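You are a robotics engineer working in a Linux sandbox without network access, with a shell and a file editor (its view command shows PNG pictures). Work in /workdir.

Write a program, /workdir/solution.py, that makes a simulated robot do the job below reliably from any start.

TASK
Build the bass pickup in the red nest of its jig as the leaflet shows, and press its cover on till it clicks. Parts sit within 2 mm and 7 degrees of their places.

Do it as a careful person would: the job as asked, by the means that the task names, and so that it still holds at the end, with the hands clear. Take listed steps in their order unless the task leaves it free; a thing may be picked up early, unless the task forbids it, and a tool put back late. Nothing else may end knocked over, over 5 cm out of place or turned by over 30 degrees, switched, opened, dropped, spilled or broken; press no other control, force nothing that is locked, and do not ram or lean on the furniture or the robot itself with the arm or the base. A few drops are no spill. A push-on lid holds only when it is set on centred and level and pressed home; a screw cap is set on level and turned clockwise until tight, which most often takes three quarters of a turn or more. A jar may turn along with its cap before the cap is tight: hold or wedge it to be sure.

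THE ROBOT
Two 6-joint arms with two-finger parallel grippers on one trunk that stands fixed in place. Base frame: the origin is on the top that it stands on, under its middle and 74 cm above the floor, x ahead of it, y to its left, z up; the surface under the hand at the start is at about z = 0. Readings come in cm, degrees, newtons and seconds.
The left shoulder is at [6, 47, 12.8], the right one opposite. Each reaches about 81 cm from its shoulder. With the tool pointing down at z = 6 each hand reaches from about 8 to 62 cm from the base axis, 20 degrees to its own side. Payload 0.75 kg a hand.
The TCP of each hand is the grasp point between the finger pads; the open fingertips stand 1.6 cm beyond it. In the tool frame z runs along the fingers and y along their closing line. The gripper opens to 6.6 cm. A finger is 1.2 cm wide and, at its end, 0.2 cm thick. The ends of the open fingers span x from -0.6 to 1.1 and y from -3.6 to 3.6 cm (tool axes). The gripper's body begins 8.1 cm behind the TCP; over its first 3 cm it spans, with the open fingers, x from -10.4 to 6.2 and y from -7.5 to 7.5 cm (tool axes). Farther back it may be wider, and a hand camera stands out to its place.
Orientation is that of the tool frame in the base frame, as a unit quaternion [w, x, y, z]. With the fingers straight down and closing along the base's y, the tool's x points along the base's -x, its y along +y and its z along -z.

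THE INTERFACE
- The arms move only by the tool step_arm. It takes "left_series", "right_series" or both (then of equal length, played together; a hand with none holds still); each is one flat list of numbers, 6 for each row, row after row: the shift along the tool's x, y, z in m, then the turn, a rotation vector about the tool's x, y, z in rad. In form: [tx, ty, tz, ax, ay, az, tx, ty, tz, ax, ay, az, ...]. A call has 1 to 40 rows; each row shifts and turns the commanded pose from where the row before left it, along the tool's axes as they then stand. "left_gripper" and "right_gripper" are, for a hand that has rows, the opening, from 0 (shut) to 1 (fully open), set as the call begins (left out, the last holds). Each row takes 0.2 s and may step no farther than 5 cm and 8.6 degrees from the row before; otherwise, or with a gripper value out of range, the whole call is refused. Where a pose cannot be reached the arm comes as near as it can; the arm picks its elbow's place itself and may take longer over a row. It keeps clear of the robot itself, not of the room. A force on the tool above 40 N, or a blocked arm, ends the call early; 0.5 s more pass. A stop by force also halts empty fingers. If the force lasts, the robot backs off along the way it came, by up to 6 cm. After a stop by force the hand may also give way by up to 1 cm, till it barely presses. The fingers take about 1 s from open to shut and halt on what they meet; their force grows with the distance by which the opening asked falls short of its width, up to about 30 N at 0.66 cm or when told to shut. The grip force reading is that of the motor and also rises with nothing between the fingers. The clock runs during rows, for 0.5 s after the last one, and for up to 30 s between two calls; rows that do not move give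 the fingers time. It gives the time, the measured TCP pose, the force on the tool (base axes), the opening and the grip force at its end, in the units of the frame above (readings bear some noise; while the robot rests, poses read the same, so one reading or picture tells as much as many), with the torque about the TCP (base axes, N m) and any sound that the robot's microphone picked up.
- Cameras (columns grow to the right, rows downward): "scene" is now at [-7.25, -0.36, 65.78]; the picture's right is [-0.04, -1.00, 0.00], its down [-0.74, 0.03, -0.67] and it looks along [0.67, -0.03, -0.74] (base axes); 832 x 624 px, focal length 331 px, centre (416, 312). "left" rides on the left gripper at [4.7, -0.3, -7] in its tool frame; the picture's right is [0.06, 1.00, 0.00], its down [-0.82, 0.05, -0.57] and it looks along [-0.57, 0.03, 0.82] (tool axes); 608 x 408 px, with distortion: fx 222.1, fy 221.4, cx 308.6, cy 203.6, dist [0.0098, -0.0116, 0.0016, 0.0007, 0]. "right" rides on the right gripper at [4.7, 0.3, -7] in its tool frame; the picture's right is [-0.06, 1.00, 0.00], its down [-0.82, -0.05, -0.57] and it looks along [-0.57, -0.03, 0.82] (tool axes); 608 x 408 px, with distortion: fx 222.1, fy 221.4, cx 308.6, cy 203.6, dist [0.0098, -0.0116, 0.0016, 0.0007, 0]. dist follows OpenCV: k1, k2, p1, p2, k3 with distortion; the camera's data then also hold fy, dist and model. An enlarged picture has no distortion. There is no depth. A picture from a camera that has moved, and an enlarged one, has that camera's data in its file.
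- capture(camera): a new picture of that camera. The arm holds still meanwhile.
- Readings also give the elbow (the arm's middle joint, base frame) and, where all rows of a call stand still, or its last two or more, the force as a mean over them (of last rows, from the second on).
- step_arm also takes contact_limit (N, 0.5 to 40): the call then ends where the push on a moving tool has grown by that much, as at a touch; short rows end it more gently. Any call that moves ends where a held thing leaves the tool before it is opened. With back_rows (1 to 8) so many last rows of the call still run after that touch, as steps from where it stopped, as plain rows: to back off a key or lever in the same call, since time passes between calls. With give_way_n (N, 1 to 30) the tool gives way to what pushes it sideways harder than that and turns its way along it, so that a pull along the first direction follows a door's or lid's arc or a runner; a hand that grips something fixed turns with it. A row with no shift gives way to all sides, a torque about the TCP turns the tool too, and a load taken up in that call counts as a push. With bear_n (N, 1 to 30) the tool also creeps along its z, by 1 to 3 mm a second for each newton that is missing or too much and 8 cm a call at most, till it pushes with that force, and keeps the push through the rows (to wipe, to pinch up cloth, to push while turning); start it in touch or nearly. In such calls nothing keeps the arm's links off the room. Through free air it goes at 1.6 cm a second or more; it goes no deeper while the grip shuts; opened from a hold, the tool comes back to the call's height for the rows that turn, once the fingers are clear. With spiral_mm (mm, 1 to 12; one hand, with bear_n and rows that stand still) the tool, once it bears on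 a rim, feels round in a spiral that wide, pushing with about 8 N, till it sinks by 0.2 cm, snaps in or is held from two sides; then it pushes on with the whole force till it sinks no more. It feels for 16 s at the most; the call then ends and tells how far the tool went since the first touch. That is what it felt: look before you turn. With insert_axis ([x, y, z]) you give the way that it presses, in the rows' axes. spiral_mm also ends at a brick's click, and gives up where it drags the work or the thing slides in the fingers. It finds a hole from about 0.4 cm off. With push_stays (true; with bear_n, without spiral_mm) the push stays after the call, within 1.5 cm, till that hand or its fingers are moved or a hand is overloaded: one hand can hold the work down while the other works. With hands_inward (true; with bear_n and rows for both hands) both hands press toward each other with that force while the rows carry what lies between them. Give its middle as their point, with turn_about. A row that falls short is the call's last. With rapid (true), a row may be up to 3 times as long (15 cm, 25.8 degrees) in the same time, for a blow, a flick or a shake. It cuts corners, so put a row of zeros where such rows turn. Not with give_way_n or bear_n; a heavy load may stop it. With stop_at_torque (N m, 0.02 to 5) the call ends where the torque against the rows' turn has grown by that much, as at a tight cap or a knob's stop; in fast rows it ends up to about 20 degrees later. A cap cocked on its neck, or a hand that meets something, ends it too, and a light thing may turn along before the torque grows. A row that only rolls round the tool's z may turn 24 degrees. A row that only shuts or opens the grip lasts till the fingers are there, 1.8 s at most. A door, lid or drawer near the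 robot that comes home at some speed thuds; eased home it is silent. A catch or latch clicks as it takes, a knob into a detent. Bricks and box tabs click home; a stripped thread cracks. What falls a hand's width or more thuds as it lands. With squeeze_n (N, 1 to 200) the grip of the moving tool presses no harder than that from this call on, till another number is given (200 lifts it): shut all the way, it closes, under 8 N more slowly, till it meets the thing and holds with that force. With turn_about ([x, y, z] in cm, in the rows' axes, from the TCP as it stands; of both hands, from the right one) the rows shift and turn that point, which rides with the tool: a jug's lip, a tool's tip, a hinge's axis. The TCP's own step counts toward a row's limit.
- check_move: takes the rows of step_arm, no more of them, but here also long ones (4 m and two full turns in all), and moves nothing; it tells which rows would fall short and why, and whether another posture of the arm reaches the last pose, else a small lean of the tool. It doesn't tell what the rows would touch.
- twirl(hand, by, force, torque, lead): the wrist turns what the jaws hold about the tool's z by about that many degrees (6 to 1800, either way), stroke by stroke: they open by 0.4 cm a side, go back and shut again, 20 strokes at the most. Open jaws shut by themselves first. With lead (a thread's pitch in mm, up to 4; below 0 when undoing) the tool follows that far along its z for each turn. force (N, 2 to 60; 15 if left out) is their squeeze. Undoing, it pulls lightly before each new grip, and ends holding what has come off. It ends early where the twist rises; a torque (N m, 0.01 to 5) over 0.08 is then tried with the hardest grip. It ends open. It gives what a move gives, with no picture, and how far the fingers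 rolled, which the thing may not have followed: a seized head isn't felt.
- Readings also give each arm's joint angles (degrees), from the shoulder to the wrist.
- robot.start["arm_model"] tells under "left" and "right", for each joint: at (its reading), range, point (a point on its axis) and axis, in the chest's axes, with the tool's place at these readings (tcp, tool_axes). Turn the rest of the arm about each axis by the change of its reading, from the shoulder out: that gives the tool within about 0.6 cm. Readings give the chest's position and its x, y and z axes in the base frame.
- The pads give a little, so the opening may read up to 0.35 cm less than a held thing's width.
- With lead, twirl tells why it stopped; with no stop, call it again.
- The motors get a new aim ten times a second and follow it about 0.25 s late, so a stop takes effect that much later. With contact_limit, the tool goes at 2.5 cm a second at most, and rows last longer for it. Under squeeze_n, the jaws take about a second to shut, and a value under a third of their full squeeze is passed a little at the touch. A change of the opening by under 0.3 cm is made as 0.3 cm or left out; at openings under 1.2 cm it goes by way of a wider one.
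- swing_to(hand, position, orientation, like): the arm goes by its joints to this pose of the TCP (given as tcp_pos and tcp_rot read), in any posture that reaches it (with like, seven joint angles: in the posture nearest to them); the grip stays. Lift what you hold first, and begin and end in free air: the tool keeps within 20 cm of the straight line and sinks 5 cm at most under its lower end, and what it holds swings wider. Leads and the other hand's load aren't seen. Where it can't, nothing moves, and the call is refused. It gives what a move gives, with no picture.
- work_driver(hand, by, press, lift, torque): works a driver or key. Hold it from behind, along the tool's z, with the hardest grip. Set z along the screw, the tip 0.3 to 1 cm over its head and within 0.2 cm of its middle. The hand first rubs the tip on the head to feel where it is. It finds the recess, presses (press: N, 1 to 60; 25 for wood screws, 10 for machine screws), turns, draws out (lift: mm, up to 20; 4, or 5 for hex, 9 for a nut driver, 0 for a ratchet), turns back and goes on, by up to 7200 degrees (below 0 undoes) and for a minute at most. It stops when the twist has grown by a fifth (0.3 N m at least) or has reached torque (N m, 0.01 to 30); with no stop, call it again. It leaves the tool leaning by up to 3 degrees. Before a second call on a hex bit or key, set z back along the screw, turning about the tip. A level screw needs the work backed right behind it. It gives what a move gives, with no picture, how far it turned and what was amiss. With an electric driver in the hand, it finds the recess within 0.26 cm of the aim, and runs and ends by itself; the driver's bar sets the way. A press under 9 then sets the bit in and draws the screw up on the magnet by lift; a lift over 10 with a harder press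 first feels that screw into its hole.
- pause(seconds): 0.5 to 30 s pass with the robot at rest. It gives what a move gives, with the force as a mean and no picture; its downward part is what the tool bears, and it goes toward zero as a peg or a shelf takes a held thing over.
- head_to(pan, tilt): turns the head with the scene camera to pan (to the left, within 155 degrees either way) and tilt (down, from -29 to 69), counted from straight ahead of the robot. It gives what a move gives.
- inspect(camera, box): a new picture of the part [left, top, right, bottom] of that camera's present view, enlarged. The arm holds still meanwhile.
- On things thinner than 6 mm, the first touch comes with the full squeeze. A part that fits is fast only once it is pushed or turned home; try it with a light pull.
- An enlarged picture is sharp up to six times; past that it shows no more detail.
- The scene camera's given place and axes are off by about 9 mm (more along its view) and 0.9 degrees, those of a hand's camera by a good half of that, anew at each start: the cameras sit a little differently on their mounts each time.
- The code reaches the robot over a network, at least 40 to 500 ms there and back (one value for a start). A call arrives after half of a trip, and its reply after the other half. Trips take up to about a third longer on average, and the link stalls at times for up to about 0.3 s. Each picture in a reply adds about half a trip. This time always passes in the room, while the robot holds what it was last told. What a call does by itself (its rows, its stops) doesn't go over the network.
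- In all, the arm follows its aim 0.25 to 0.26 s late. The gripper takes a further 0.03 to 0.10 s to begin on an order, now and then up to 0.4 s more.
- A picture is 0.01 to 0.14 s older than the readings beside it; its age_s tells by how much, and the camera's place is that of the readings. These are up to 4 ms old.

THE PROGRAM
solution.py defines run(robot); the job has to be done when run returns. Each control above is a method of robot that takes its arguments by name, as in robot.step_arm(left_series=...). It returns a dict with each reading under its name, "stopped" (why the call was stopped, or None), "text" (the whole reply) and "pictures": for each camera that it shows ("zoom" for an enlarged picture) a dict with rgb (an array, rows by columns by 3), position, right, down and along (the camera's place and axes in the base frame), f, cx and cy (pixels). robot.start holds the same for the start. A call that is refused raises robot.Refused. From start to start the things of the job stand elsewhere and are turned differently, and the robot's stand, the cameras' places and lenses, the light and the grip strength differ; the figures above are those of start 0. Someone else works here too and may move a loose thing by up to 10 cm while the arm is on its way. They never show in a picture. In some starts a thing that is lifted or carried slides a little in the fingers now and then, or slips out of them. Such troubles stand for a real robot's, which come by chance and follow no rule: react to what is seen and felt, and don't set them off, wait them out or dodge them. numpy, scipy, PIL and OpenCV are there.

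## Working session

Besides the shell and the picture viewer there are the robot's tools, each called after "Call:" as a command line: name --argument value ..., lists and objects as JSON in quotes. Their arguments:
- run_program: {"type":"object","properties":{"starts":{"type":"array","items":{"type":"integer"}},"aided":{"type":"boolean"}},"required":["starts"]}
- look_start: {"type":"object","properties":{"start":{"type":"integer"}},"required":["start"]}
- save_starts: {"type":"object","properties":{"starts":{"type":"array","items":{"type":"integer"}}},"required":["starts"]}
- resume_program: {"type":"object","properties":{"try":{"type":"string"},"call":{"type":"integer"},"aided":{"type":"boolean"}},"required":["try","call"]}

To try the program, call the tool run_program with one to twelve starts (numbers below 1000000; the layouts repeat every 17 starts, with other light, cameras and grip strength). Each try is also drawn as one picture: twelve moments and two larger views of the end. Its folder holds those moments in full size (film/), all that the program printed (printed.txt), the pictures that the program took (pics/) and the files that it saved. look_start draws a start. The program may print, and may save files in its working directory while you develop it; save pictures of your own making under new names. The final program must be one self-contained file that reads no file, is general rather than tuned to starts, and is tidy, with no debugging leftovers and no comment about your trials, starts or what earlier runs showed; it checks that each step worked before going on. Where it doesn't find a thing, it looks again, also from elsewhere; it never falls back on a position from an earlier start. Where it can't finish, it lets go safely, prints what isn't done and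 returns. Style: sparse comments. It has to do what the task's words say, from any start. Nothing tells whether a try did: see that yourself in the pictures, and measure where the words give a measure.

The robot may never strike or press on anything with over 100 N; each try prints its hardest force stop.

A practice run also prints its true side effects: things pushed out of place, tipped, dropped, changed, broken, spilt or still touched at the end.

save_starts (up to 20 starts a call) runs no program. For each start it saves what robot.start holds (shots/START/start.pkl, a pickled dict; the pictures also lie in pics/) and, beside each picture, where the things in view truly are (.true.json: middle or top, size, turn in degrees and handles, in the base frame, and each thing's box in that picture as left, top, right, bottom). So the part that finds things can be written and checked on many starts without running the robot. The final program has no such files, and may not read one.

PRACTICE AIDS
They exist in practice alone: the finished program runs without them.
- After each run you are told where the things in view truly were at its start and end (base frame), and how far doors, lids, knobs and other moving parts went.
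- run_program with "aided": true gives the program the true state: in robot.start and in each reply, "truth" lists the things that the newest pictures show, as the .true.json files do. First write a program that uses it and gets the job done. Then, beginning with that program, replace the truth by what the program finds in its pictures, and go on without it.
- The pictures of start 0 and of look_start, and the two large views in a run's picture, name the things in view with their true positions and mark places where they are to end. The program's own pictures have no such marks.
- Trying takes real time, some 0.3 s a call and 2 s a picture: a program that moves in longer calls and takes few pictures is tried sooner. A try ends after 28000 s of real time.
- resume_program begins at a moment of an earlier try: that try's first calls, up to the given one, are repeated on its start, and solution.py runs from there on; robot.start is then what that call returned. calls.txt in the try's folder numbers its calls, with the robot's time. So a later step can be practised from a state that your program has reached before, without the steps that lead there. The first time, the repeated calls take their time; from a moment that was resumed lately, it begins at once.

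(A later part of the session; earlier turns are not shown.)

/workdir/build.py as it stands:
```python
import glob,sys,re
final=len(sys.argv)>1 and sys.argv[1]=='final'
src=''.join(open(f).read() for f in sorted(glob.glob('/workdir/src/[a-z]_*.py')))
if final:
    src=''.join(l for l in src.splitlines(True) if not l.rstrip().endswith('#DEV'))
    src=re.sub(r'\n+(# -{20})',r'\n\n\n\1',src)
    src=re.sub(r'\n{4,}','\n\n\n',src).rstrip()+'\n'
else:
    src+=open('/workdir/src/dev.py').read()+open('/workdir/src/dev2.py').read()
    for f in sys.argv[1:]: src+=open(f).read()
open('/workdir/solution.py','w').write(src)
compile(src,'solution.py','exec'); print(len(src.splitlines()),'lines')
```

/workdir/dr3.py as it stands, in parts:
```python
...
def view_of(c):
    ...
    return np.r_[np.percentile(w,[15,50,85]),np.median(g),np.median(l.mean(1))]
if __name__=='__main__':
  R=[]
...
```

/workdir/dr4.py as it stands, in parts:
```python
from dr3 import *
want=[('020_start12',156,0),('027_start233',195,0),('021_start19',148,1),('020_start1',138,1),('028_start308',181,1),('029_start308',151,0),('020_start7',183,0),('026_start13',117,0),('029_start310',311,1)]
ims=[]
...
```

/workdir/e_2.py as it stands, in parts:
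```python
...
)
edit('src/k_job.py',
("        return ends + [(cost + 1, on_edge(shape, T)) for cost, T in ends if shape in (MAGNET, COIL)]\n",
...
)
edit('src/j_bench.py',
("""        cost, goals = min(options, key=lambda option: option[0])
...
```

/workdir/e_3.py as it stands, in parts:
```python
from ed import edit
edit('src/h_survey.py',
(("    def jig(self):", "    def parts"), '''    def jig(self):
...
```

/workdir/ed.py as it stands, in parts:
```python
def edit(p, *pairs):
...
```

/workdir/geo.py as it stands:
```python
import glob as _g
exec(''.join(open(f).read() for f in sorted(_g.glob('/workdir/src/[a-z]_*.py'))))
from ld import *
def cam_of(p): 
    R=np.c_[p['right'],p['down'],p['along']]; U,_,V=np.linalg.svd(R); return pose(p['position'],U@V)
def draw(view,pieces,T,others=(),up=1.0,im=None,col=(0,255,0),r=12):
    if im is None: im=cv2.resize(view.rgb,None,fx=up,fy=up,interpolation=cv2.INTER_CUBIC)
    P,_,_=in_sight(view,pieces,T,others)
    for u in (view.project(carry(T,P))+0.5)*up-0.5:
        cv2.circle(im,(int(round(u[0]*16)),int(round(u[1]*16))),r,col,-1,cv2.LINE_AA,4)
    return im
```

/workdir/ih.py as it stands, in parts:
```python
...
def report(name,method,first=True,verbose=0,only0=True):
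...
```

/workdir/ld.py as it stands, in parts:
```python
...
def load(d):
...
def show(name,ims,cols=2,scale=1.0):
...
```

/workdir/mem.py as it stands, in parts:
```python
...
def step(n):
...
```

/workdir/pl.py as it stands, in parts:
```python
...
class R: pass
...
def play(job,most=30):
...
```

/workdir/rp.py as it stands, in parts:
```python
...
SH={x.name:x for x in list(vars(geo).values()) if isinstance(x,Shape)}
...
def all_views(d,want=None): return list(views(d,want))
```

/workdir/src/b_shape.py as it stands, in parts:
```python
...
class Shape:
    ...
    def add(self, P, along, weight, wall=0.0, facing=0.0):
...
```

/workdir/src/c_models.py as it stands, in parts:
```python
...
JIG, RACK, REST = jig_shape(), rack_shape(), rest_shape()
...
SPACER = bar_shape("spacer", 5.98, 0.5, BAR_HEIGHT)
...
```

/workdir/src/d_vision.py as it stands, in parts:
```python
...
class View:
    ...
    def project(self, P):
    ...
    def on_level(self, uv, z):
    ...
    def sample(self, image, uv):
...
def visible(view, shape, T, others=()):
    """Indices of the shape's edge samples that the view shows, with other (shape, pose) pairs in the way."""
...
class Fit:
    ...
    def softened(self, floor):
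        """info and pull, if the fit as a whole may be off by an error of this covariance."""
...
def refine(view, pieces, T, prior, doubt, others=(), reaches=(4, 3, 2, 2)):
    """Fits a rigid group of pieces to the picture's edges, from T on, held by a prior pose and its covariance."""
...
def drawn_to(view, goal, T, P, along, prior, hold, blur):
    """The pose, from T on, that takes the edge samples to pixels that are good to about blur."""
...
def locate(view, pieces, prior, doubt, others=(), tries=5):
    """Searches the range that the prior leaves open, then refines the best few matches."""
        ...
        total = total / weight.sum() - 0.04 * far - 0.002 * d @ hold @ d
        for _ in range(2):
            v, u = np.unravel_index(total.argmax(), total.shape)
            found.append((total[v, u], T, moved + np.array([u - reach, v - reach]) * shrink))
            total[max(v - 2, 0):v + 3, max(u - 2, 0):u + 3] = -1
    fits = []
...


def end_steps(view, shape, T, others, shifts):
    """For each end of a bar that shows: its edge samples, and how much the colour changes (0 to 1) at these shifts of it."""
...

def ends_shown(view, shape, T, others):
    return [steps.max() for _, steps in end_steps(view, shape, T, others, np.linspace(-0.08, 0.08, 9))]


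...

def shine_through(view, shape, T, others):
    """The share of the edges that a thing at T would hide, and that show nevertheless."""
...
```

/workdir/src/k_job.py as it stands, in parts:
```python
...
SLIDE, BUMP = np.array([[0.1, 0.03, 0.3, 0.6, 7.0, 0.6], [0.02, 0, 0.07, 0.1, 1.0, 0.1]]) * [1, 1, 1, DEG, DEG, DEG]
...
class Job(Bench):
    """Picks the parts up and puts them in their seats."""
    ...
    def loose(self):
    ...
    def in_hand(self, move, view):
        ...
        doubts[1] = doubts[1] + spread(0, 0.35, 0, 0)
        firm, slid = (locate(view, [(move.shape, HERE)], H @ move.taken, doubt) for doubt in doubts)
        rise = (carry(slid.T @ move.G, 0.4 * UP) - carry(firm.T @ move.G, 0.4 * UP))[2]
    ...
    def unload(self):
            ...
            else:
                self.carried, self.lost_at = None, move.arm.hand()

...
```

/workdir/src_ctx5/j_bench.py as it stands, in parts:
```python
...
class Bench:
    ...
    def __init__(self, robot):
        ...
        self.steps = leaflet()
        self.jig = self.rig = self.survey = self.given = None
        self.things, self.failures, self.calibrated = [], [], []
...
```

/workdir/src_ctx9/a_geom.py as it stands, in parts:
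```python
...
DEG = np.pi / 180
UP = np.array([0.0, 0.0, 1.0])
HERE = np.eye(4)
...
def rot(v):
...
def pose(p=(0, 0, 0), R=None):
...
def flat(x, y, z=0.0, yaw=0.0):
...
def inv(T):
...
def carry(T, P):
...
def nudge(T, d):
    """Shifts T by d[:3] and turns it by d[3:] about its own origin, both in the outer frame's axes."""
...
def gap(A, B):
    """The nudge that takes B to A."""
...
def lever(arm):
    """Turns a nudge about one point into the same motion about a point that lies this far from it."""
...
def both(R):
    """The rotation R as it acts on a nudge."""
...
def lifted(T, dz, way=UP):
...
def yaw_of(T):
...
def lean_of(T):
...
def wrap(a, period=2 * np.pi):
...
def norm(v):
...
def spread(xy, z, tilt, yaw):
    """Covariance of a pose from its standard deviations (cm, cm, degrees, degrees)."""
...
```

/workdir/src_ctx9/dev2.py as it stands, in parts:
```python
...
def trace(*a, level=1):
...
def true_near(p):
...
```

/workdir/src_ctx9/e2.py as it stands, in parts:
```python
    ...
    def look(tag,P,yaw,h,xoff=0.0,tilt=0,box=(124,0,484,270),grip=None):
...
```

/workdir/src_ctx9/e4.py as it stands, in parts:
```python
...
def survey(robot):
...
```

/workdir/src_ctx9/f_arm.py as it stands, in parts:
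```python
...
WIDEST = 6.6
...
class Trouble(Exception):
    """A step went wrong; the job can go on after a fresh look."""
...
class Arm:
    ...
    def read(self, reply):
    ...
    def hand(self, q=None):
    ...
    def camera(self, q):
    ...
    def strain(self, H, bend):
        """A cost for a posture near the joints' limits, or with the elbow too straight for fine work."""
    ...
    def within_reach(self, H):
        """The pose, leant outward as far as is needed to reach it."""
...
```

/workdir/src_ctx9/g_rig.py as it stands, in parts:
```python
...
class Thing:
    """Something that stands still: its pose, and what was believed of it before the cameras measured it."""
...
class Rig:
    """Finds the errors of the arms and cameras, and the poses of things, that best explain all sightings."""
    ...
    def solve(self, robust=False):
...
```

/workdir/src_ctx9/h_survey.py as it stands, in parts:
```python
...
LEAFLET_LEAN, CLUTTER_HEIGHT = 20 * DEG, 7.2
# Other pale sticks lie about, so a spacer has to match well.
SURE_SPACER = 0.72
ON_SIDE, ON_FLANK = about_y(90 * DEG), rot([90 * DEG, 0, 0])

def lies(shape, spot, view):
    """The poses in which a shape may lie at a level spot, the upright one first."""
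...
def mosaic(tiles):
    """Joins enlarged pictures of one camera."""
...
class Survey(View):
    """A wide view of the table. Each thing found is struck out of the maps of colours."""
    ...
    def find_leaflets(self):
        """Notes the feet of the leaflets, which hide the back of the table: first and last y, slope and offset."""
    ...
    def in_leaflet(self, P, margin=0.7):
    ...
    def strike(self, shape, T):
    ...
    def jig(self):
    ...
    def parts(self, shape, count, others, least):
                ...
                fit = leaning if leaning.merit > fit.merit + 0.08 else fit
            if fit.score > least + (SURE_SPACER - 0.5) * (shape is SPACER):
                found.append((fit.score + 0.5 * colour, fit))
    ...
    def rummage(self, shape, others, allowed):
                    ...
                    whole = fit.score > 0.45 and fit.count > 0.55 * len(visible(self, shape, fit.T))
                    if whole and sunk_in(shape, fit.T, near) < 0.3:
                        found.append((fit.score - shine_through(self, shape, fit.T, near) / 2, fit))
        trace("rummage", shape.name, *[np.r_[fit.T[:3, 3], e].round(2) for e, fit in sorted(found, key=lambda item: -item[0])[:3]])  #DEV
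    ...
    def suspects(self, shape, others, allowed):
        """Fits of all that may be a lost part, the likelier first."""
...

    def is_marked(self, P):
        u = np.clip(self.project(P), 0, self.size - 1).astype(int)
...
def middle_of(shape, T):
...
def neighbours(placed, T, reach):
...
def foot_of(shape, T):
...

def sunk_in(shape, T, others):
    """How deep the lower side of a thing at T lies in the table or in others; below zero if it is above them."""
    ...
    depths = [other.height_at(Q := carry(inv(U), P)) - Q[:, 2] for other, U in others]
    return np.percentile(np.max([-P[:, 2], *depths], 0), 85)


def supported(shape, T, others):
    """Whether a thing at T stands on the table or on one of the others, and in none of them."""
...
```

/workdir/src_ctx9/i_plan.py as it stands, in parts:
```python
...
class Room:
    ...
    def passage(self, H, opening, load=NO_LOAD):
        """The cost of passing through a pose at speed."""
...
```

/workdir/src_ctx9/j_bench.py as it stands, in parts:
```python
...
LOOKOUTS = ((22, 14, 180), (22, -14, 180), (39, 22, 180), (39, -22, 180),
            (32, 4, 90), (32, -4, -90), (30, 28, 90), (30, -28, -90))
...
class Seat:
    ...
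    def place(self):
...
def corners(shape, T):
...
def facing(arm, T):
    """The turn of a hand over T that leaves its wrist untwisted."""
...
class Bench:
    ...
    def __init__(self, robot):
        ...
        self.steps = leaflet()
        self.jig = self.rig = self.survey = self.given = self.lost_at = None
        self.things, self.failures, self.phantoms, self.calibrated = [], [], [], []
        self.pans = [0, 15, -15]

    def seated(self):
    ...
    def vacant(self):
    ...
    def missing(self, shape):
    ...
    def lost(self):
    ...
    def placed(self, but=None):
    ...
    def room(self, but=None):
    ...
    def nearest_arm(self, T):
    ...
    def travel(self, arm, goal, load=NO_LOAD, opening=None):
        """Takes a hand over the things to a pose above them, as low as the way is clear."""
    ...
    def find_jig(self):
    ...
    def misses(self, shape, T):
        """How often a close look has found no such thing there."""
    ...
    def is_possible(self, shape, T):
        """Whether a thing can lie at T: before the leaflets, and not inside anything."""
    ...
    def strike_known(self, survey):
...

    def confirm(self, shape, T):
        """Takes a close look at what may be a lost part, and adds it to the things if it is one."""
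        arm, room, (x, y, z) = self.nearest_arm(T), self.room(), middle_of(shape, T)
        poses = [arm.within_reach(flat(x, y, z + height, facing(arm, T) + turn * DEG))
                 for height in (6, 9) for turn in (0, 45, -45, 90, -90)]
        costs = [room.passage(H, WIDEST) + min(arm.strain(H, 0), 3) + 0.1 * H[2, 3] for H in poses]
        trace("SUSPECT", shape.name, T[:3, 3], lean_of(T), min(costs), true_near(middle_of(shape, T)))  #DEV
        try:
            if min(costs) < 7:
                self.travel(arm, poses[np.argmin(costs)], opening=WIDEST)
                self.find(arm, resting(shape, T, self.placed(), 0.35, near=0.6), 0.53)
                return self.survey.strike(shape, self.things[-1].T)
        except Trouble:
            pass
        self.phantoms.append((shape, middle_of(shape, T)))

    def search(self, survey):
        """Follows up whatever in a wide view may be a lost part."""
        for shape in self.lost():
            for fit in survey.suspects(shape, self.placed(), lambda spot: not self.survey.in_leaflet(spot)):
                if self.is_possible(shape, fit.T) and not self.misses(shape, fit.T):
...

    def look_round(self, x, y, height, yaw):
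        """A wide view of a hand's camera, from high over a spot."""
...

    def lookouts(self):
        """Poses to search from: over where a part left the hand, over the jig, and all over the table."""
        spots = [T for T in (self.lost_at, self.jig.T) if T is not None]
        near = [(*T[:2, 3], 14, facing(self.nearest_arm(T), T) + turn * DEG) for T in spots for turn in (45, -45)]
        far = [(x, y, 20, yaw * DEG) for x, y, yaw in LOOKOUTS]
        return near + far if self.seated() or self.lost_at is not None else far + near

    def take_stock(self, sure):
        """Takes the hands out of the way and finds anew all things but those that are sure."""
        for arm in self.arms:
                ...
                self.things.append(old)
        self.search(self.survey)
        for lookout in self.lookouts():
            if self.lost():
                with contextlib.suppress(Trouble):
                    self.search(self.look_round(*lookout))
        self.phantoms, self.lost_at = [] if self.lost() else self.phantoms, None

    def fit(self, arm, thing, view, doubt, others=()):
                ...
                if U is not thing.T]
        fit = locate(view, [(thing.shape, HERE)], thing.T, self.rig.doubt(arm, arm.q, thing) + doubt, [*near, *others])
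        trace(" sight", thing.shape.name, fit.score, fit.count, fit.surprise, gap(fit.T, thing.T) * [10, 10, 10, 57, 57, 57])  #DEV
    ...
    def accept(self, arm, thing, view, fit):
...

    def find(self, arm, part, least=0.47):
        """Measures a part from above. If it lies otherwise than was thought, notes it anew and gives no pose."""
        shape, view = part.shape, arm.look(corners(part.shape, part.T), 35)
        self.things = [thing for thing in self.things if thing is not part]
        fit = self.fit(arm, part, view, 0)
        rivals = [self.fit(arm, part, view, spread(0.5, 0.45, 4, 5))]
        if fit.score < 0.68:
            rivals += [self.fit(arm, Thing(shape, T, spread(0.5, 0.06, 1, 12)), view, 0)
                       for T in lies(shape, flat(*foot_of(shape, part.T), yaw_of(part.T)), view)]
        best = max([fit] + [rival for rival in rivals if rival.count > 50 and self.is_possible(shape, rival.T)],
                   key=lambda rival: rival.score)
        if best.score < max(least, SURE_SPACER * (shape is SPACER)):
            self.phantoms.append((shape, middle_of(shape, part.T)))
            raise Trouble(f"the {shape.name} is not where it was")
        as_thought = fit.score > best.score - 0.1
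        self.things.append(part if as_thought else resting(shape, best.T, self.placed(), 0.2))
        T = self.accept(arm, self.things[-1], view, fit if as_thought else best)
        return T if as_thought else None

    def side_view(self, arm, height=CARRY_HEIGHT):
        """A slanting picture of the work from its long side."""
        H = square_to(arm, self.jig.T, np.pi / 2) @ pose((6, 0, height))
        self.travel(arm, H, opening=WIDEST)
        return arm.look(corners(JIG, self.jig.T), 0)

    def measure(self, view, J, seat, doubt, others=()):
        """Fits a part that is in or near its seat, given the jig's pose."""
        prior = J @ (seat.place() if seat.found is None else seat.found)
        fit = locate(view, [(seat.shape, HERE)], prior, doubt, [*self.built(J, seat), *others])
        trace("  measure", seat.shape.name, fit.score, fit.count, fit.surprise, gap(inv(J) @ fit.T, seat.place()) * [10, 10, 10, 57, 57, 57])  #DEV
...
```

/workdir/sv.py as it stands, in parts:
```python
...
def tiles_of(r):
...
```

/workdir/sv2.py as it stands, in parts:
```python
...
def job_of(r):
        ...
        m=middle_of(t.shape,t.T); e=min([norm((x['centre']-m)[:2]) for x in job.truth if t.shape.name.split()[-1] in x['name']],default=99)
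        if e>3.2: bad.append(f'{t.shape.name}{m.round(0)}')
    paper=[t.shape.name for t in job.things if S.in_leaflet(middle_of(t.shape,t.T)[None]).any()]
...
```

```bash
cd /workdir; python3 - <<'E'
from ed import edit
edit('src/d_vision.py',
(("def ends_shown(view, shape, T, others):","def shine_through"),'''def weakest_end(view, shape, T, others):
    steps = end_steps(view, shape, T, others, np.linspace(-0.08, 0.08, 9))
    return min((step.max() for _, step in steps), default=0.3)


def locate_closely(view, shape, prior, doubt, others=()):
    """Locates one thing. A bar may match by its long edges alone, so its ends get a search of their own."""
    fit, shifts = locate(view, [(shape, HERE)], prior, doubt, others), np.linspace(-1.3, 1.3, 131)
    if not (ends := list(end_steps(view, shape, fit.T, others, shifts))):
        return fit
    way = np.r_[fit.T[:3, 0], 0, 0, 0]
    far = 0.01 * (shifts - gap(prior, fit.T) @ way) ** 2 / (way @ doubt @ way + 0.01)
    total = np.add.outer(ends[0][1] - far, ends[-1][1] - far) - 2 * np.subtract.outer(shifts, shifts) ** 2
    P, i = shape.P.copy(), visible(view, shape, fit.T, others)
    for (end, _), best in zip(ends, np.unravel_index(total.argmax(), total.shape)):
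        P[end, 0] += shifts[best]
    T = drawn_to(view, view.project(carry(fit.T, P[i])), fit.T, shape.P[i], shape.along[i], prior, np.linalg.inv(doubt), 0.5)
    return max(fit, refine(view, [(shape, HERE)], T, prior, doubt, others),
               key=lambda fit: fit.merit + 0.25 * weakest_end(view, shape, fit.T, others))


'''))
edit('src/h_survey.py',
("""                    for _ in range(2):
                        T = lifted(T, sunk_in(shape, T, near))
                        T[:3, 3] += self.on_level(uv, middle_of(shape, T)[2]) - middle_of(shape, T)
                    fit = locate(""","""                    T = settled(shape, lifted(T, 1.0 - middle_of(shape, T)[2]), near, self)
                    fit = locate("""),
("""def supported(shape""",'''def settled(shape, T, others, view):
    """T shifted along the line of sight, till the thing rests on the table or on the others."""
    for _ in range(2):
        T = lifted(T, sunk_in(shape, T, others), view.camera[:3, 3] - middle_of(shape, T))
    return T


def rolled(shape, T, angle):
    return T @ pose(UP * shape.size[2] / 2, rot([angle, 0, 0])) @ pose(-UP * shape.size[2] / 2)


def supported(shape'''))
edit('src/j_bench.py',
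("self.jig = self.rig = self.survey = self.given = self.lost_at = None","self.jig = self.rig = self.survey = self.given = None"),
("        self.pans = [0, 15, -15]\n","        self.pans, self.dropped_at = [0, 15, -15], {}\n"),
(("    def search(self, survey):","    def look_round"),'''    def search(self, survey, reach):
        """Follows up whatever in a wide view may be a lost part, within some reach of where it left the hand."""
        for shape in self.lost():
            def allowed(spot):
                near = shape not in self.dropped_at or norm((spot - self.dropped_at[shape][:3, 3])[:2]) < reach
                return near and not self.survey.in_leaflet(spot)

            for fit in survey.suspects(shape, self.placed(), allowed):
                if allowed(middle_of(shape, fit.T)) and self.is_possible(shape, fit.T) and not self.misses(shape, fit.T):
                    self.confirm(shape, fit.T)
                if self.missing(shape) == 0:
                    break

'''),
(("    def lookouts(self):","    def take_stock"),'''    def lookouts(self):
        """Poses to search from, each with a reach: over where a part left the hand, over the jig, and all over the table."""
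        spots = [self.dropped_at[shape] for shape in self.lost() if shape in self.dropped_at]
        near = [((*T[:2, 3], 14, facing(self.nearest_arm(T), T) + turn * DEG), 14)
                for T in (*spots, self.jig.T) for turn in (45, -45)]
        far = [((x, y, 20, yaw * DEG), np.inf) for x, y, yaw in LOOKOUTS]
        return near + far if self.seated() or spots else far + near

'''),
("""        self.search(self.survey)
        for lookout in self.lookouts():
""","""        self.search(self.survey, 14)
        for lookout, reach in self.lookouts():
"""),
("self.search(self.look_round(*lookout))","self.search(self.look_round(*lookout), reach)"),
("        self.phantoms, self.lost_at = [] if self.lost() else self.phantoms, None\n","        if self.lost():\n            self.phantoms = []\n"),
("        fit = locate(view, [(thing.shape, HERE)], thing.T, self.rig.doubt","        fit = locate_closely(view, thing.shape, thing.T, self.rig.doubt"),
("        fit = locate(view, [(seat.shape, HERE)], prior, doubt,","        fit = locate_closely(view, seat.shape, prior, doubt,"),
(("    def find(self, arm, part, least=0.47):","    def side_view"),'''    def find(self, arm, part, least=0.47):
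        """Measures a part from above. If it lies otherwise than was thought, notes it anew and gives no pose."""
        shape, view = part.shape, arm.look(corners(part.shape, part.T), 35)
        self.things = [thing for thing in self.things if thing is not part]

        def worth(fit):
            return fit.score - max(0, 0.58 - weakest_end(view, shape, fit.T, [])) * (shape is SPACER)

        fit = self.fit(arm, part, view, 0)
        rivals = [self.fit(arm, part, view, spread(0.5, 0.45, 4, 5))]
        if worth(fit) < 0.68:
            rivals += [self.fit(arm, Thing(shape, T, spread(0.5, 0.06, 1, 12)), view, 0)
                       for T in lies(shape, flat(*foot_of(shape, part.T), yaw_of(part.T)), view)]
            T = max(rivals, key=worth).T
            if props := neighbours(self.placed(), T, shape.size[0] / 2):
                leaning = [settled(shape, rolled(shape, T, angle * DEG), props, view) for angle in (-25, 0, 25)]
                rivals += [self.fit(arm, Thing(shape, U, spread(0.3, 0.3, 8, 5)), view, 0) for U in leaning]
        best = max([fit] + [rival for rival in rivals if rival.count > 50 and self.is_possible(shape, rival.T)], key=worth)
        if worth(best) < max(least, SURE_SPACER * (shape is SPACER)):
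            self.phantoms.append((shape, middle_of(shape, part.T)))
            raise Trouble(f"the {shape.name} is not where it was")
        as_thought = worth(fit) > worth(best) - 0.1
        self.things.append(part if as_thought else resting(shape, best.T, self.placed(), 0.2))
        T = self.accept(arm, self.things[-1], view, fit if as_thought else best)
        return T if as_thought else None

'''))
edit('src/k_job.py',
("self.carried, self.lost_at = None, move.arm.hand()","self.carried, self.dropped_at[move.shape] = None, move.arm.hand()"))
E
python3 build.py; python3 names.py; cat ed.py; sed -n '/def take_stock/,/def fit/p' src/j_bench.py
cat > dr8.py <<'E'
# find() on logged close looks
import sys,types,pickle
from dr3 import *
import geo
def run_find(c):
    f=c['f']; s=SH[f['shape']]; v=view_of(c); oth=[(SH[n],U) for n,U in f['others']]
    b=object.__new__(Bench); b.things=[]; b.phantoms=[]
    b.placed=lambda but=None:oth
    b.survey=types.SimpleNamespace(in_leaflet=lambda P:False)
    part=Thing(s,f['prior'],f['doubt']); 
    b.rig=types.SimpleNamespace(doubt=lambda a,q,t:t.doubt+(0 if t is part else spread(.12,.12,.3,.3)))
    arm=types.SimpleNamespace(look=lambda *a:v,q=None); got=[]
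    b.accept=lambda a,t,v,fit:(got.append(fit),fit.T)[1]
    try: T=b.find(arm,part)
    except Trouble: return None,v,oth
    return got[0],v,oth
if __name__=='__main__':
    import time
    firsts={}
    for c in C: firsts.setdefault((c['run'],c['n']),[]).append(c)
    ims=[]; n=[0,0]
    for key,cs in firsts.items():
        if len(cs)<2 and cs[0]['k']==0 and cs[0]['f']['score']>0.7: continue
        c=cs[0]; true=min(x['dist'] for x in cs)<1.3
        fit,v,oth=run_find(c); n[int(true)]+=1
        if (fit is None)==true or (fit and fit.score<0.75) or key[0].endswith('029_start310') and true:
            print(key,c['k'],c['f']['shape'],'true' if true else 'PHANTOM',fit and (round(fit.score,2),middle_of(SH[c['f']['shape']],fit.T),fit.T[2,:3]),flush=True)
            if fit and (not true or key[1]>260): ims.append(draw(v,[(SH[c['f']['shape']],HERE)],fit.T,oth))
    print(n); show('a',ims[:9],3,.7)
E
time python3 dr8.py
```

```text
2281 lines
undefined []
unused []
unknown attrs []
def edit(p, *pairs):
    s=open(p).read()
    for a,b in pairs:
        if isinstance(a,tuple):
            i=s.index(a[0]); j=s.index(a[1],i) if a[1] else len(s); s=s[:i]+b+s[j:]
        else:
            assert s.count(a)==1,(p,a,s.count(a))
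            s=s.replace(a,b)
    open(p,'w').write(s)
    def take_stock(self, sure):
        """Takes the hands out of the way and finds anew all things but those that are sure."""
        for arm in self.arms:
            self.park(arm)
        if self.rig is None:
            for arm in self.arms:
                self.measure_fingers(arm)
            self.rig = Rig([self.head, *self.arms])
        self.overview()
        if self.jig is None:
            self.find_jig()
        for arm in self.arms:
            if arm not in self.calibrated:
                self.calibrate(arm)
        known, self.things = self.things, sure
        self.find_parts()
        for old in known:
            middle = middle_of(old.shape, old.T)
            same = [new for new in self.things if new.shape is old.shape and norm(middle_of(new.shape, new.T) - middle) < 1]
            if same:
                same[0].relayed = old.relayed
            elif self.missing(old.shape) > 0:
                self.things.append(old)
        self.search(self.survey, 14)
        for lookout, reach in self.lookouts():
            if self.lost():
                with contextlib.suppress(Trouble):
                    self.search(self.look_round(*lookout), reach)
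        if self.lost():
            self.phantoms = []

    def fit(self, arm, thing, view, doubt, others=()):
('runs/021_start19', 150) 0 spacer true None
('runs/027_start237', 101) 0 magnet true (np.float64(0.75), array([27.89, 29.87,  0.42]), array([ 0.01, -0.  ,  1.  ]))
('runs/027_start237', 103) 0 magnet true (np.float64(0.67), array([27.88, 29.86,  0.42]), array([0.01, 0.01, 1.  ]))
('runs/028_start305', 98) 0 magnet true (np.float64(0.74), array([27.82, 29.9 ,  0.45]), array([ 0.02, -0.  ,  1.  ]))
('runs/029_start305', 96) 0 magnet true (np.float64(0.75), array([27.84, 30.01,  0.41]), array([0.02, 0.01, 1.  ]))
('runs/029_start310', 93) 0 magnet true (np.float64(0.88), array([14.58, 16.19,  0.35]), array([-0., -0.,  1.]))
('runs/029_start310', 105) 0 magnet true (np.float64(0.88), array([16.43, 21.74,  0.38]), array([-0.01, -0.  ,  1.  ]))
('runs/029_start310', 142) 0 magnet true (np.float64(0.88), array([18.13, 17.75,  0.31]), array([ 0.  , -0.01,  1.  ]))
('runs/029_start310', 174) 0 spacer true (np.float64(0.94), array([38.37, 22.95,  0.51]), array([0.01, 0.01, 1.  ]))
('runs/029_start310', 208) 0 spacer true (np.float64(0.94), array([ 36.67, -17.03,   0.39]), array([ 0.  , -0.03,  1.  ]))
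('runs/029_start310', 267) 1 spacer PHANTOM (np.float64(0.77), array([26.04, 29.49,  0.69]), array([0.04, 0.98, 0.18]))
('runs/029_start310', 271) 0 spacer true (np.float64(0.76), array([39.54, 15.26,  0.55]), array([ 0.06,  0.98, -0.2 ]))
('runs/029_start310', 284) 0 spacer true (np.float64(0.74), array([39.63, 15.28,  0.85]), array([0.17, 0.94, 0.29]))
[32, 178]
real	0m26.647s
user	0m26.595s
sys	0m0.220s
```

```bash
cd /workdir; cp v/a.png v/b.png; python3 - <<'E'
from dr8 import *
c=[c for c in C if c['run']=='runs/021_start19' and c['n']==150][0]; v=view_of(c); f=c['f']; oth=[(SH[n],U) for n,U in f['others']]
fit=locate_closely(v,SPACER,f['prior'],f['doubt'],oth); print(fit.score,f['score'],[s.max() for _,s in end_steps(v,SPACER,fit.T,[],np.linspace(-.08,.08,9))],np.sqrt(np.diag(f['doubt'])))
a=cv2.imread('v/b.png')[:,:,::-1]; b=cv2.resize(draw(v,[(SPACER,HERE)],fit.T,oth),None,fx=.7,fy=.7)
show('a',[a,b],1)
E
```

```text
0.6077632403280636 0.5702819592696685 [np.float64(0.7444369077682494), np.float64(0.7019135757535694)] [0.06 0.06 0.07 0.01 0.01 0.  ]
```

View /workdir/v/a.png

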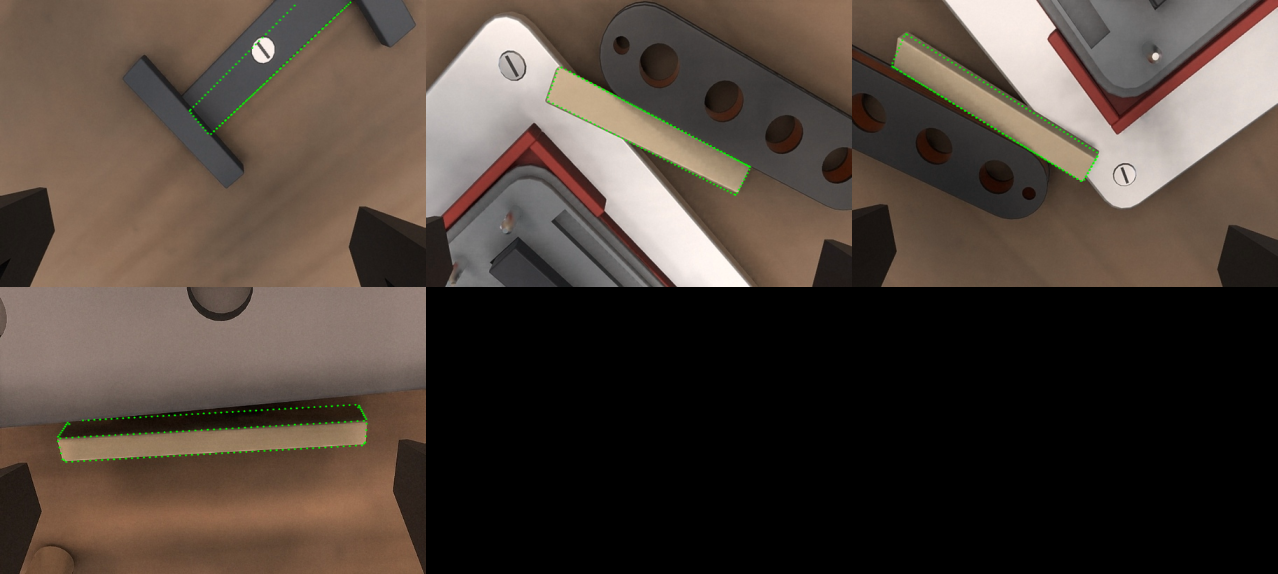

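```bash
cd /workdir; python3 - <<'E'
from ed import edit
edit('src/h_survey.py',
("""                    if whole and sunk_in(shape, fit.T, near) < 0.3:
""","""                    if whole and sunk_in(shape, fit.T, near) < 0.3 and (shape is not SPACER or self.is_pale(shape, fit.T)):
"""),
("""    def is_marked(self, P):""","""    def is_pale(self, shape, T):
        return self.sample(self.pale, self.project(carry(T, shape.P * [0.9, 0.5, 0.5] + UP * shape.size[2] / 4))[None]).mean() > 0.15

    def is_marked(self, P):"""),
("""# Other pale sticks lie about, so a spacer has to match well.
SURE_SPACER = 0.72
""","""# Other pale sticks lie about, so a spacer has to match better than other parts, by this much.
SPACER_MARGIN = 0.17
"""),
("least + (SURE_SPACER - 0.5) * (shape is SPACER)","least + SPACER_MARGIN * (shape is SPACER)"))
edit('src/j_bench.py',
("        if worth(best) < max(least, SURE_SPACER * (shape is SPACER)):","        if worth(best) < least + SPACER_MARGIN * (shape is SPACER):"))
E
python3 build.py; python3 names.py
cat > sv3.py <<'E'
from sv2 import *
ALL=[r for r in sorted(os.listdir('runs')) if r[:3] in ('029','028','027','026','025','021','020','017','016') and os.path.exists(f'runs/{r}/log.pkl')]
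for r in ALL[int(sys.argv[1])::2]:
    log=[]; geo.trace=lambda *a,level=1: log.append(a) if a[0]=='found' and a[1] in('spacer','magnet') else None
    try: job=job_of(r)
    except Exception as e: print(r,'ERR',repr(e)[:60]); continue
    bad=[]
    for t in job.loose():
        m=middle_of(t.shape,t.T); e=min([norm((x['centre']-m)[:2]) for x in job.truth if t.shape.name.split()[-1] in x['name']],default=99)
        if e>3.2: bad.append(f'{t.shape.name}{m.round(0)}')
    print(r,[(s.name,job.missing(s)) for s in (RACK,REST,*job.lost()) if job.missing(s)] or '',*bad,'|',*[x[3] for a in log for x in a[5:]],flush=True)
E
(python3 sv3.py 0 > o1.txt & python3 sv3.py 1 > o2.txt; wait); cat o1.txt o2.txt | sort | sed 's/_start/_/' | paste -sd';' | fold -w 4000
```

```text
2284 lines
undefined []
unused []
unknown attrs []
016_0  | 1.0 0.8 0.8;016_10 [('pole piece', 1)] | 0.9 0.9 0.8;016_2  | 0.9 0.9 0.8;016_4  | 0.9 0.8 0.8;017_1 [('pole piece', 1)] | 0.9 0.9 0.8;017_10  | 0.9 0.9 0.8;017_16  | 0.9 0.8 0.8;017_5  | 0.9 0.8 0.8;020_1 [('pole piece', 1)] | 0.9 0.9 0.8;020_11  | 0.9 0.9 0.8;020_12  | 0.9 0.9 0.8;020_3  | 0.9 0.8 0.8;020_5  | 0.9 0.7 0.8;020_6  | 0.8 0.8 0.7;020_7  | 0.9 0.9 0.8;020_8  | 0.9 0.8 0.8;021_11  | 0.9 0.9 0.8;021_13  | 0.9 0.9 0.7;021_14  | 0.9 0.8 0.8;021_15  | 0.9 0.8 0.8;021_19  | 0.9 0.8 0.8;021_21  | 0.9 0.9 0.7;021_26 [('rest', 1)] | 0.9 0.9 0.8;021_34  | 0.9 0.7 0.7;025_100  | 0.9 0.8 0.8;025_105  | 0.9 0.9 0.8;025_115  | 0.9 0.9 0.8;025_120 [('pole piece', 1)] | 0.9 0.8 0.8;025_121  | 0.9 0.8 0.8;025_125  | 0.9 0.9 0.8;025_149  | 0.9 1.0 0.7;025_157  | 0.9 0.9 0.8;026_120 [('pole piece', 1)] | 0.9 0.8 0.8;026_13  | 0.9 0.9 0.8;026_157  | 0.9 0.9 0.8;026_201  | 0.9 0.9 0.8;026_209  | 0.8 0.8 0.7;026_21  | 0.9 0.9 0.8;026_212  | 0.9 0.8 0.8;026_214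  | 0.8 0.9 0.9;027_212  | 0.9 0.8 0.8;027_221  | 0.9 0.8 0.7;027_222 [('pole piece', 1)] | 0.8 0.8 0.7;027_224  | 0.9 0.9 0.8;027_227  | 0.9 0.8 0.8;027_228  | 0.9 0.8 0.8;027_233  | 0.8 0.9 0.8;027_237  | 0.9 0.8 0.8;028_301  | 0.8 0.9 0.8;028_302  | 0.9 0.9 0.9;028_303  | 0.9 0.9 0.8;028_304  | 0.9 0.8 0.8;028_305  | 0.9 0.9 0.8;028_306  | 0.9 0.8 0.7;028_307 [('pole piece', 1)] | 0.9 0.9 0.8;028_308  | 0.9 0.8 0.8;028_309  | 0.9 0.9 0.9;028_310  | 0.9 0.9 0.9;028_311  | 0.8 0.8 0.8;028_312  | 0.9 0.9 0.8;029_301  | 0.8 0.9 0.8;029_302  | 0.9 0.9 0.8;029_305 [('pole piece', 1)] | 0.9 0.9 0.8;029_307 [('pole piece', 1)] | 0.9 0.8 0.8;029_308  | 0.9 0.8 0.8;029_309  | 0.8 0.9 0.9;029_310  | 0.9 0.9 0.9;029_311  | 0.8 0.8 0.8
```

```bash
cd /workdir; cat > ih2.py <<'E'
from ih import *
import ih
def make(closely,margin):
    def method(s,H,view,taken,play):
        about_pads = lever((H @ taken)[:3, 3] - carry(H, 0.4 * UP)) @ both(H)
        doubts = [about_pads @ np.diag(p ** 2) @ about_pads.T for p in (play, np.hypot(play, SLIDE))]
        doubts[1] = doubts[1] + spread(0, 0.35, 0, 0)
        firm, slid = ((locate_closely(view, s, H @ taken, doubt) if closely else locate(view, [(s, HERE)], H @ taken, doubt)) for doubt in doubts)
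        rise = (carry(slid.T @ inv(taken), 0.4 * UP) - carry(firm.T @ inv(taken), 0.4 * UP))[2]
        has_slid = slid.score > firm.score + margin and slid.count > 0.8 * firm.count and rise < 0.15
        fit, hold = (slid if has_slid else firm), np.linalg.inv(doubts[int(has_slid)])
        depth = np.r_[middle_of(s, fit.T) - view.camera[:3, 3], 0, 0, 0] * 0.025 / s.size[1]
        pitch = np.r_[0, 0, 0, H[:3, 1]] * 1.5 * DEG
        info, pull = fit.softened(np.outer(depth, depth) + np.outer(pitch, pitch))
        S.append(fit.score)
        return nudge(fit.T, np.linalg.solve(info + hold, pull + hold @ gap(H @ taken, fit.T))),has_slid,fit
    method.__name__=f'c{closely}'
    return method
name=sys.argv[1]; s=SH[name]; w3=s.weight.copy(); w1=w3/np.where(np.any(s.ends,0),3,1); m=0.35 if name=='spacer' else 0.12
report(name,prior)
for tag,w,c in (('x1',w1,0),('x3',w3,0),('x3',w3,1)):
    s.weight=w; S=[]; print(tag,end=' '); report(name,make(c,m)); print('    scores',np.percentile(S,[0,3,10,50]))
E
(python3 ih2.py spacer > o1.txt 2>&1 & python3 ih2.py magnet > o2.txt 2>&1; wait); cat o1.txt o2.txt
```

```text
spacer     prior     n=84 slid=0 mean [ 0.12  0.07 -0.21] sd [0.49 0.43 0.84] x>1: 4 x>1.5: 0 tilt>2.5: 1
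x1 spacer     c0        n=84 slid=0 mean [ 0.23  0.08 -0.21] sd [0.54 0.45 0.8 ] x>1: 8 x>1.5: 1 tilt>2.5: 1
    scores [0.64 0.69 0.76 0.86]
x3 spacer     c0        n=84 slid=0 mean [ 0.22  0.07 -0.21] sd [0.54 0.46 0.8 ] x>1: 7 x>1.5: 1 tilt>2.5: 1
    scores [0.7  0.74 0.77 0.86]
x3 spacer     c1        n=84 slid=0 mean [ 0.22  0.07 -0.21] sd [0.54 0.46 0.8 ] x>1: 7 x>1.5: 1 tilt>2.5: 1
    scores [0.7  0.74 0.78 0.86]
magnet     prior     n=45 slid=0 mean [-0.26  0.09 -0.62] sd [0.76 0.46 0.9 ] x>1: 9 x>1.5: 4 tilt>2.5: 1
x1 magnet     c0        n=45 slid=2 mean [-0.05  0.03 -0.55] sd [0.68 0.46 0.87] x>1: 4 x>1.5: 1 tilt>2.5: 0
    scores [0.73 0.79 0.82 0.89]
x3 magnet     c0        n=45 slid=2 mean [-0.1   0.04 -0.58] sd [0.59 0.45 0.87] x>1: 3 x>1.5: 0 tilt>2.5: 1
    scores [0.79 0.81 0.82 0.88]
x3 magnet     c1        n=45 slid=0 mean [-0.1   0.04 -0.6 ] sd [0.6  0.45 0.88] x>1: 4 x>1.5: 0 tilt>2.5: 1
    scores [0.79 0.81 0.84 0.89]
```

```bash
cd /workdir; cat > ck.py <<'E'
# seat checks of bars, old weights against new
import glob,re,sys
from rp import *
for d in sorted(glob.glob('runs/02[01679]_*')+glob.glob('runs/028_*'))[int(sys.argv[1])::2]:
    try: tr=open(d+'/trace.txt').read()
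    except Exception: continue
    ch=[(int(m.group(1)),m.group(2),m.group(3)=='True') for m in re.finditer(r'^ *(\d+) CHECK (spacer|magnet) (\w+)',tr,re.M)]
    for v in all_views(d,{c[0] for c in ch}):
        fs=[f for f in v.fits if f['shape'] in('spacer','magnet')]; cs=[c for c in ch if c[0]==v.n]
        if len(fs)!=2*len(cs): continue
        for c,a,b in zip(cs,fs[::2],fs[1::2]):
            s=SH[a['shape']]; v.camera=a['camera']; oth=[(SH[n],U) for n,U in a['others']]
            snug,free=(locate_closely(v,s,f['prior'],f['doubt'],oth) for f in (a,b))
            through=shine_through(v,s,snug.T,oth); rise=(corners(s,free.T)-corners(s,a['prior']))[:,2].max()
            ok=snug.score>max(0.52,0.42+through/2) and (rise<0.15 or snug.score>free.score-0.03)
            print(d[5:],v.n,c[1],c[2],ok,*np.round([a['score'],snug.score,through,free.score,rise],2),flush=True)
E
(python3 ck.py 0 > o3.txt 2>&1 & python3 ck.py 1 > o4.txt 2>&1; wait); cat o3.txt o4.txt > o5.txt; wc -l o5.txt; grep -v "True True" o5.txt; grep "True True" o5.txt | sort -k7 -n | head -5; grep "True True" o5.txt | sort -k10 -n -r | head -5
```

```text
161 o5.txt
021_start14 161 spacer False False 0.82 0.73 0.31 0.89 0.23
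021_start14 164 spacer False False 0.79 0.73 0.29 0.87 0.27
026_start209 194 magnet False False 0.1 0.19 0.93 0.84 -0.19
027_start233 109 magnet False False 0.77 0.75 0.03 0.9 0.27
027_start233 112 magnet False False 0.78 0.77 0.03 0.87 0.25
027_start233 155 magnet False False 0.1 0.19 0.88 0.88 -0.18
029_start310 132 magnet False False 0.1 0.19 0.89 0.85 -0.18
029_start310 196 spacer False False 0.37 0.36 0.9 0.84 -0.09
029_start310 196 spacer False False 0.6 0.54 0.8 0.88 -0.2
026_start201 179 spacer False False 0.62 0.66 0.5 0.83 -0.2
027_start221 162 spacer False False 0.69 0.67 0.19 0.83 0.28
027_start221 165 spacer False False 0.72 0.69 0.29 0.84 0.3
027_start224 102 magnet False False 0.77 0.72 0.09 0.85 0.4
027_start224 105 magnet False False 0.83 0.75 0.11 0.88 0.25
028_start306 190 spacer False False 0.67 0.67 0.34 0.84 0.33
028_start306 193 spacer False False 0.74 0.74 0.36 0.89 0.27
027_start237 187 spacer True True 0.73 0.72 0.35 0.8 0.1
021_start15 212 spacer True True 0.85 0.8 0.37 0.86 0.08
026_start201 151 spacer True True 0.86 0.8 0.07 0.85 0.12
029_start301 139 spacer True True 0.85 0.8 0.51 0.83 0.06
027_start222 161 spacer True True 0.87 0.81 0.31 0.84 0.05
026_start21 148 spacer True True 0.9 0.83 0.01 0.85 0.2
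021_start26 134 spacer True True 0.92 0.86 0.07 0.88 0.2
020_start1 136 spacer True True 0.92 0.86 0.01 0.88 0.16
021_start11 188 spacer True True 0.92 0.87 0.06 0.89 0.14
020_start12 184 spacer True True 0.93 0.89 0.03 0.93 0.14
```

```bash
cd /workdir; python3 - <<'E'
from ed import edit
edit('src/k_job.py',("firm, slid = (locate(view, [(move.shape, HERE)], H @ move.taken, doubt) for doubt in doubts)","firm, slid = (locate_closely(view, move.shape, H @ move.taken, doubt) for doubt in doubts)"))
E
cat > dr9.py <<'E'
from pl import *
import dr8,copy
geo.trace=lambda *a,level=1:None
d='runs/029_start310'; L=load(d); SH=dr8.SH
def job_at():
    rb=R(); rb.Refused=KeyError; rb.start=pickle.load(open(f'shots/{310%17}/start.pkl','rb')); job=Job(rb); job.rig=Rig([job.head,*job.arms])
    T=[pic(d,e) for e in L if e[1]=='inspect' and 241<=e[0]<=246]; job.given=cam_of(T[0]); job.survey=Survey(mosaic(T),job.given); job.find_jig()
    placed=[e for e in L if e[1]=='note' and e[2]=='tiles'][0][3]['placed']
    M=placed[0][1]@inv(job.jig.T); 
    if abs(wrap(yaw_of(M)))>1: M=placed[0][1]@flat(0,0,0,np.pi)@inv(job.jig.T)
    job.survey.camera=M@job.survey.camera; job.jig.T=placed[0][1]; job.survey.find_leaflets()
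    for n,U in placed[1:4]:
        seat=min([s for s in job.vacant() if s.shape.name==n],key=lambda s:norm((job.jig.T@s.place())[:3,3]-U[:3,3])); seat.found=inv(job.jig.T)@U
    job.things=[Thing(SH[n],U,None) for n,U in placed[4:]]; job.strike_known(job.survey)
    return job
if __name__=='__main__':
  for n in (271,284):
    job=job_at(); c=[c for c in dr8.C if c['run']==d and c['n']==n][0]; fit,v,oth=dr8.run_find(c)
    job.things.append(resting(SPACER,fit.T,job.placed(),0.2)); job.survey.strike(SPACER,fit.T); print(middle_of(SPACER,fit.T),fit.T[2,:3])
    print(play(job,4))
E
python3 dr9.py
```

```text
Traceback (most recent call last):
  File "/workdir/dr9.py", line 18, in <module>
    job=job_at(); c=[c for c in dr8.C if c['run']==d and c['n']==n][0]; fit,v,oth=dr8.run_find(c)
  File "/workdir/dr9.py", line 7, in job_at
    T=[pic(d,e) for e in L if e[1]=='inspect' and 241<=e[0]<=246]; job.given=cam_of(T[0]); job.survey=Survey(mosaic(T),job.given); job.find_jig()
                                                                                                                                   ~~~~~~~~~~~~^^
  File "<string>", line 1686, in find_jig
geo.Trouble: the jig is not to be seen
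```

```bash
cd /workdir; python3 - <<'E'
from ed import edit
edit('dr9.py',("job.survey=Survey(mosaic(T),job.given); job.find_jig()","job.survey=Survey(mosaic(tiles_of(d[5:])[0]),job.given); job.find_jig(); job.survey=Survey(mosaic(T),job.given)"))
E
python3 dr9.py
```

```text
[39.54 15.26  0.55] [ 0.06  0.98 -0.2 ]
RELAY coi l 1.1 w2.3/3.3 [42. 14.]>[15. 20.] | !!there is no way to get the spacer to its place | coi l 0.0 | coi l 1.4
[39.63 15.28  0.85] [0.17 0.94 0.29]
RELAY coi l 1.1 w2.3/3.3 [42. 14.]>[15. 20.] | RELAY spa l 10.5 L29/45 w6.0/6.6 [39. 15.]>[36. 28.] | spa l 0.1 | coi l 0.0
```

```bash
cd /workdir; python3 - <<'E'
from ed import edit
edit('src/h_survey.py',
("def sunk_in(shape, T, others):","def sunk_in(shape, T, others, share=85):"),
("    return np.percentile(np.max([-P[:, 2], *depths], 0), 85)","    return np.percentile(np.max([-P[:, 2], *depths], 0), share)"),
("lifted(T, sunk_in(shape, T, others), view.camera","lifted(T, sunk_in(shape, T, others, 94), view.camera"),
(("def rolled(shape, T, angle):","def supported(shape"),'''def leanings(shape, T, others, view):
    """Poses that look much like T, and in which a thing has tipped till it rests on the others."""
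    middle, along = pose(middle_of(shape, T)), T[:3, 0]
    for roll in (-25, 0, 25):
        turns = [rot(np.cross(UP, along) * pitch * DEG) @ rot(along * roll * DEG) for pitch in range(-28, 29, 4)]
        poses = [settled(shape, middle @ pose(R=R) @ inv(middle) @ T, others, view) for R in turns]
        yield min(poses, key=lambda U: middle_of(shape, U)[2])


'''))
edit('src/j_bench.py',
("""                leaning = [settled(shape, rolled(shape, T, angle * DEG), props, view) for angle in (-25, 0, 25)]
                rivals += [self.fit(arm, Thing(shape, U, spread(0.3, 0.3, 8, 5)), view, 0) for U in leaning]
""","""                rivals += [self.fit(arm, Thing(shape, U, spread(0.3, 0.15, 6, 5)), view, 0)
                           for U in leanings(shape, T, props, view)]
"""),
("""            return fit.score - max(0, 0.58 - weakest_end(view, shape, fit.T, [])) * (shape is SPACER)
""","""            endless = max(0, 0.58 - weakest_end(view, shape, fit.T, [])) if shape is SPACER else 0
            return fit.score - endless - 0.3 * max(0, sunk_in(shape, fit.T, self.placed(), 94) - 0.25)
"""),
(("    def confirm(self, shape, T):","    def search(self"),'''    def confirm(self, shape, T):
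        """Takes close looks from two sides at what may be a lost part, and adds it to the things if it is one."""
        arm, room, (x, y, z) = self.nearest_arm(T), self.room(), middle_of(shape, T)
        poses = [arm.within_reach(flat(x, y, z + height, facing(arm, T) + turn * DEG))
                 for height in (6, 9) for turn in (0, 45, -45, 90, -90)]
        costs = [room.passage(H, WIDEST) + min(arm.strain(H, 0), 3) + 0.1 * H[2, 3] for H in poses]
        poses = [poses[k] for k in np.argsort(costs) if costs[k] < 7]
        trace("SUSPECT", shape.name, T[:3, 3], lean_of(T), min(costs), true_near(middle_of(shape, T)))  #DEV
        with contextlib.suppress(Trouble):
            if poses:
                self.travel(arm, poses[0], opening=WIDEST)
                self.find(arm, resting(shape, T, self.placed(), 0.35, near=0.6), 0.53)
                self.survey.strike(shape, self.things[-1].T)
                for H in [H for H in poses if H[:2, 0] @ poses[0][:2, 0] < 0.5][:1]:
                    self.travel(arm, H)
                    self.sight(arm, self.things[-1], least=0.55)
                return
        self.phantoms.append((shape, middle_of(shape, T)))

'''))
E
python3 build.py; python3 names.py; python3 dr8.py; python3 dr9.py
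```

```text
2293 lines
undefined []
unused []
unknown attrs []
('runs/021_start19', 150) 0 spacer true (np.float64(0.72), array([ 22.96, -13.76,   0.45]), array([ 0.05, -0.08,  1.  ]))
('runs/027_start237', 101) 0 magnet true (np.float64(0.75), array([27.89, 29.87,  0.42]), array([ 0.01, -0.  ,  1.  ]))
('runs/027_start237', 103) 0 magnet true (np.float64(0.67), array([27.88, 29.86,  0.42]), array([0.01, 0.01, 1.  ]))
('runs/028_start305', 98) 0 magnet true (np.float64(0.74), array([27.82, 29.9 ,  0.45]), array([ 0.02, -0.  ,  1.  ]))
('runs/029_start305', 96) 0 magnet true (np.float64(0.75), array([27.84, 30.01,  0.41]), array([0.02, 0.01, 1.  ]))
('runs/029_start310', 93) 0 magnet true (np.float64(0.88), array([14.58, 16.19,  0.35]), array([-0., -0.,  1.]))
('runs/029_start310', 105) 0 magnet true (np.float64(0.88), array([16.43, 21.74,  0.38]), array([-0.01, -0.  ,  1.  ]))
('runs/029_start310', 142) 0 magnet true (np.float64(0.88), array([18.13, 17.75,  0.31]), array([ 0.  , -0.01,  1.  ]))
('runs/029_start310', 174) 0 spacer true (np.float64(0.94), array([38.37, 22.95,  0.51]), array([0.01, 0.01, 1.  ]))
('runs/029_start310', 208) 0 spacer true (np.float64(0.94), array([ 36.67, -17.03,   0.39]), array([ 0.  , -0.03,  1.  ]))
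('runs/029_start310', 267) 1 spacer PHANTOM (np.float64(0.74), array([26.03, 29.6 ,  0.77]), array([0.12, 0.98, 0.18]))
('runs/029_start310', 271) 0 spacer true (np.float64(0.75), array([39.54, 15.29,  0.61]), array([ 0.04,  0.98, -0.2 ]))
('runs/029_start310', 284) 0 spacer true (np.float64(0.75), array([39.64, 15.3 ,  0.8 ]), array([0.18, 0.94, 0.29]))
[32, 178]
[39.54 15.29  0.61] [ 0.04  0.98 -0.2 ]
RELAY coi l 1.0 w2.3/3.3 [42. 14.]>[15. 20.] | !!there is no way to get the spacer to its place | coi l 0.0 | coi l 1.4
[39.64 15.3   0.8 ] [0.18 0.94 0.29]
RELAY coi l 1.0 w2.3/3.3 [42. 14.]>[15. 20.] | RELAY spa l 10.9 L29/45 w6.0/6.6 [39. 15.]>[36. 28.] | spa l 0.1 | coi l 0.0
```

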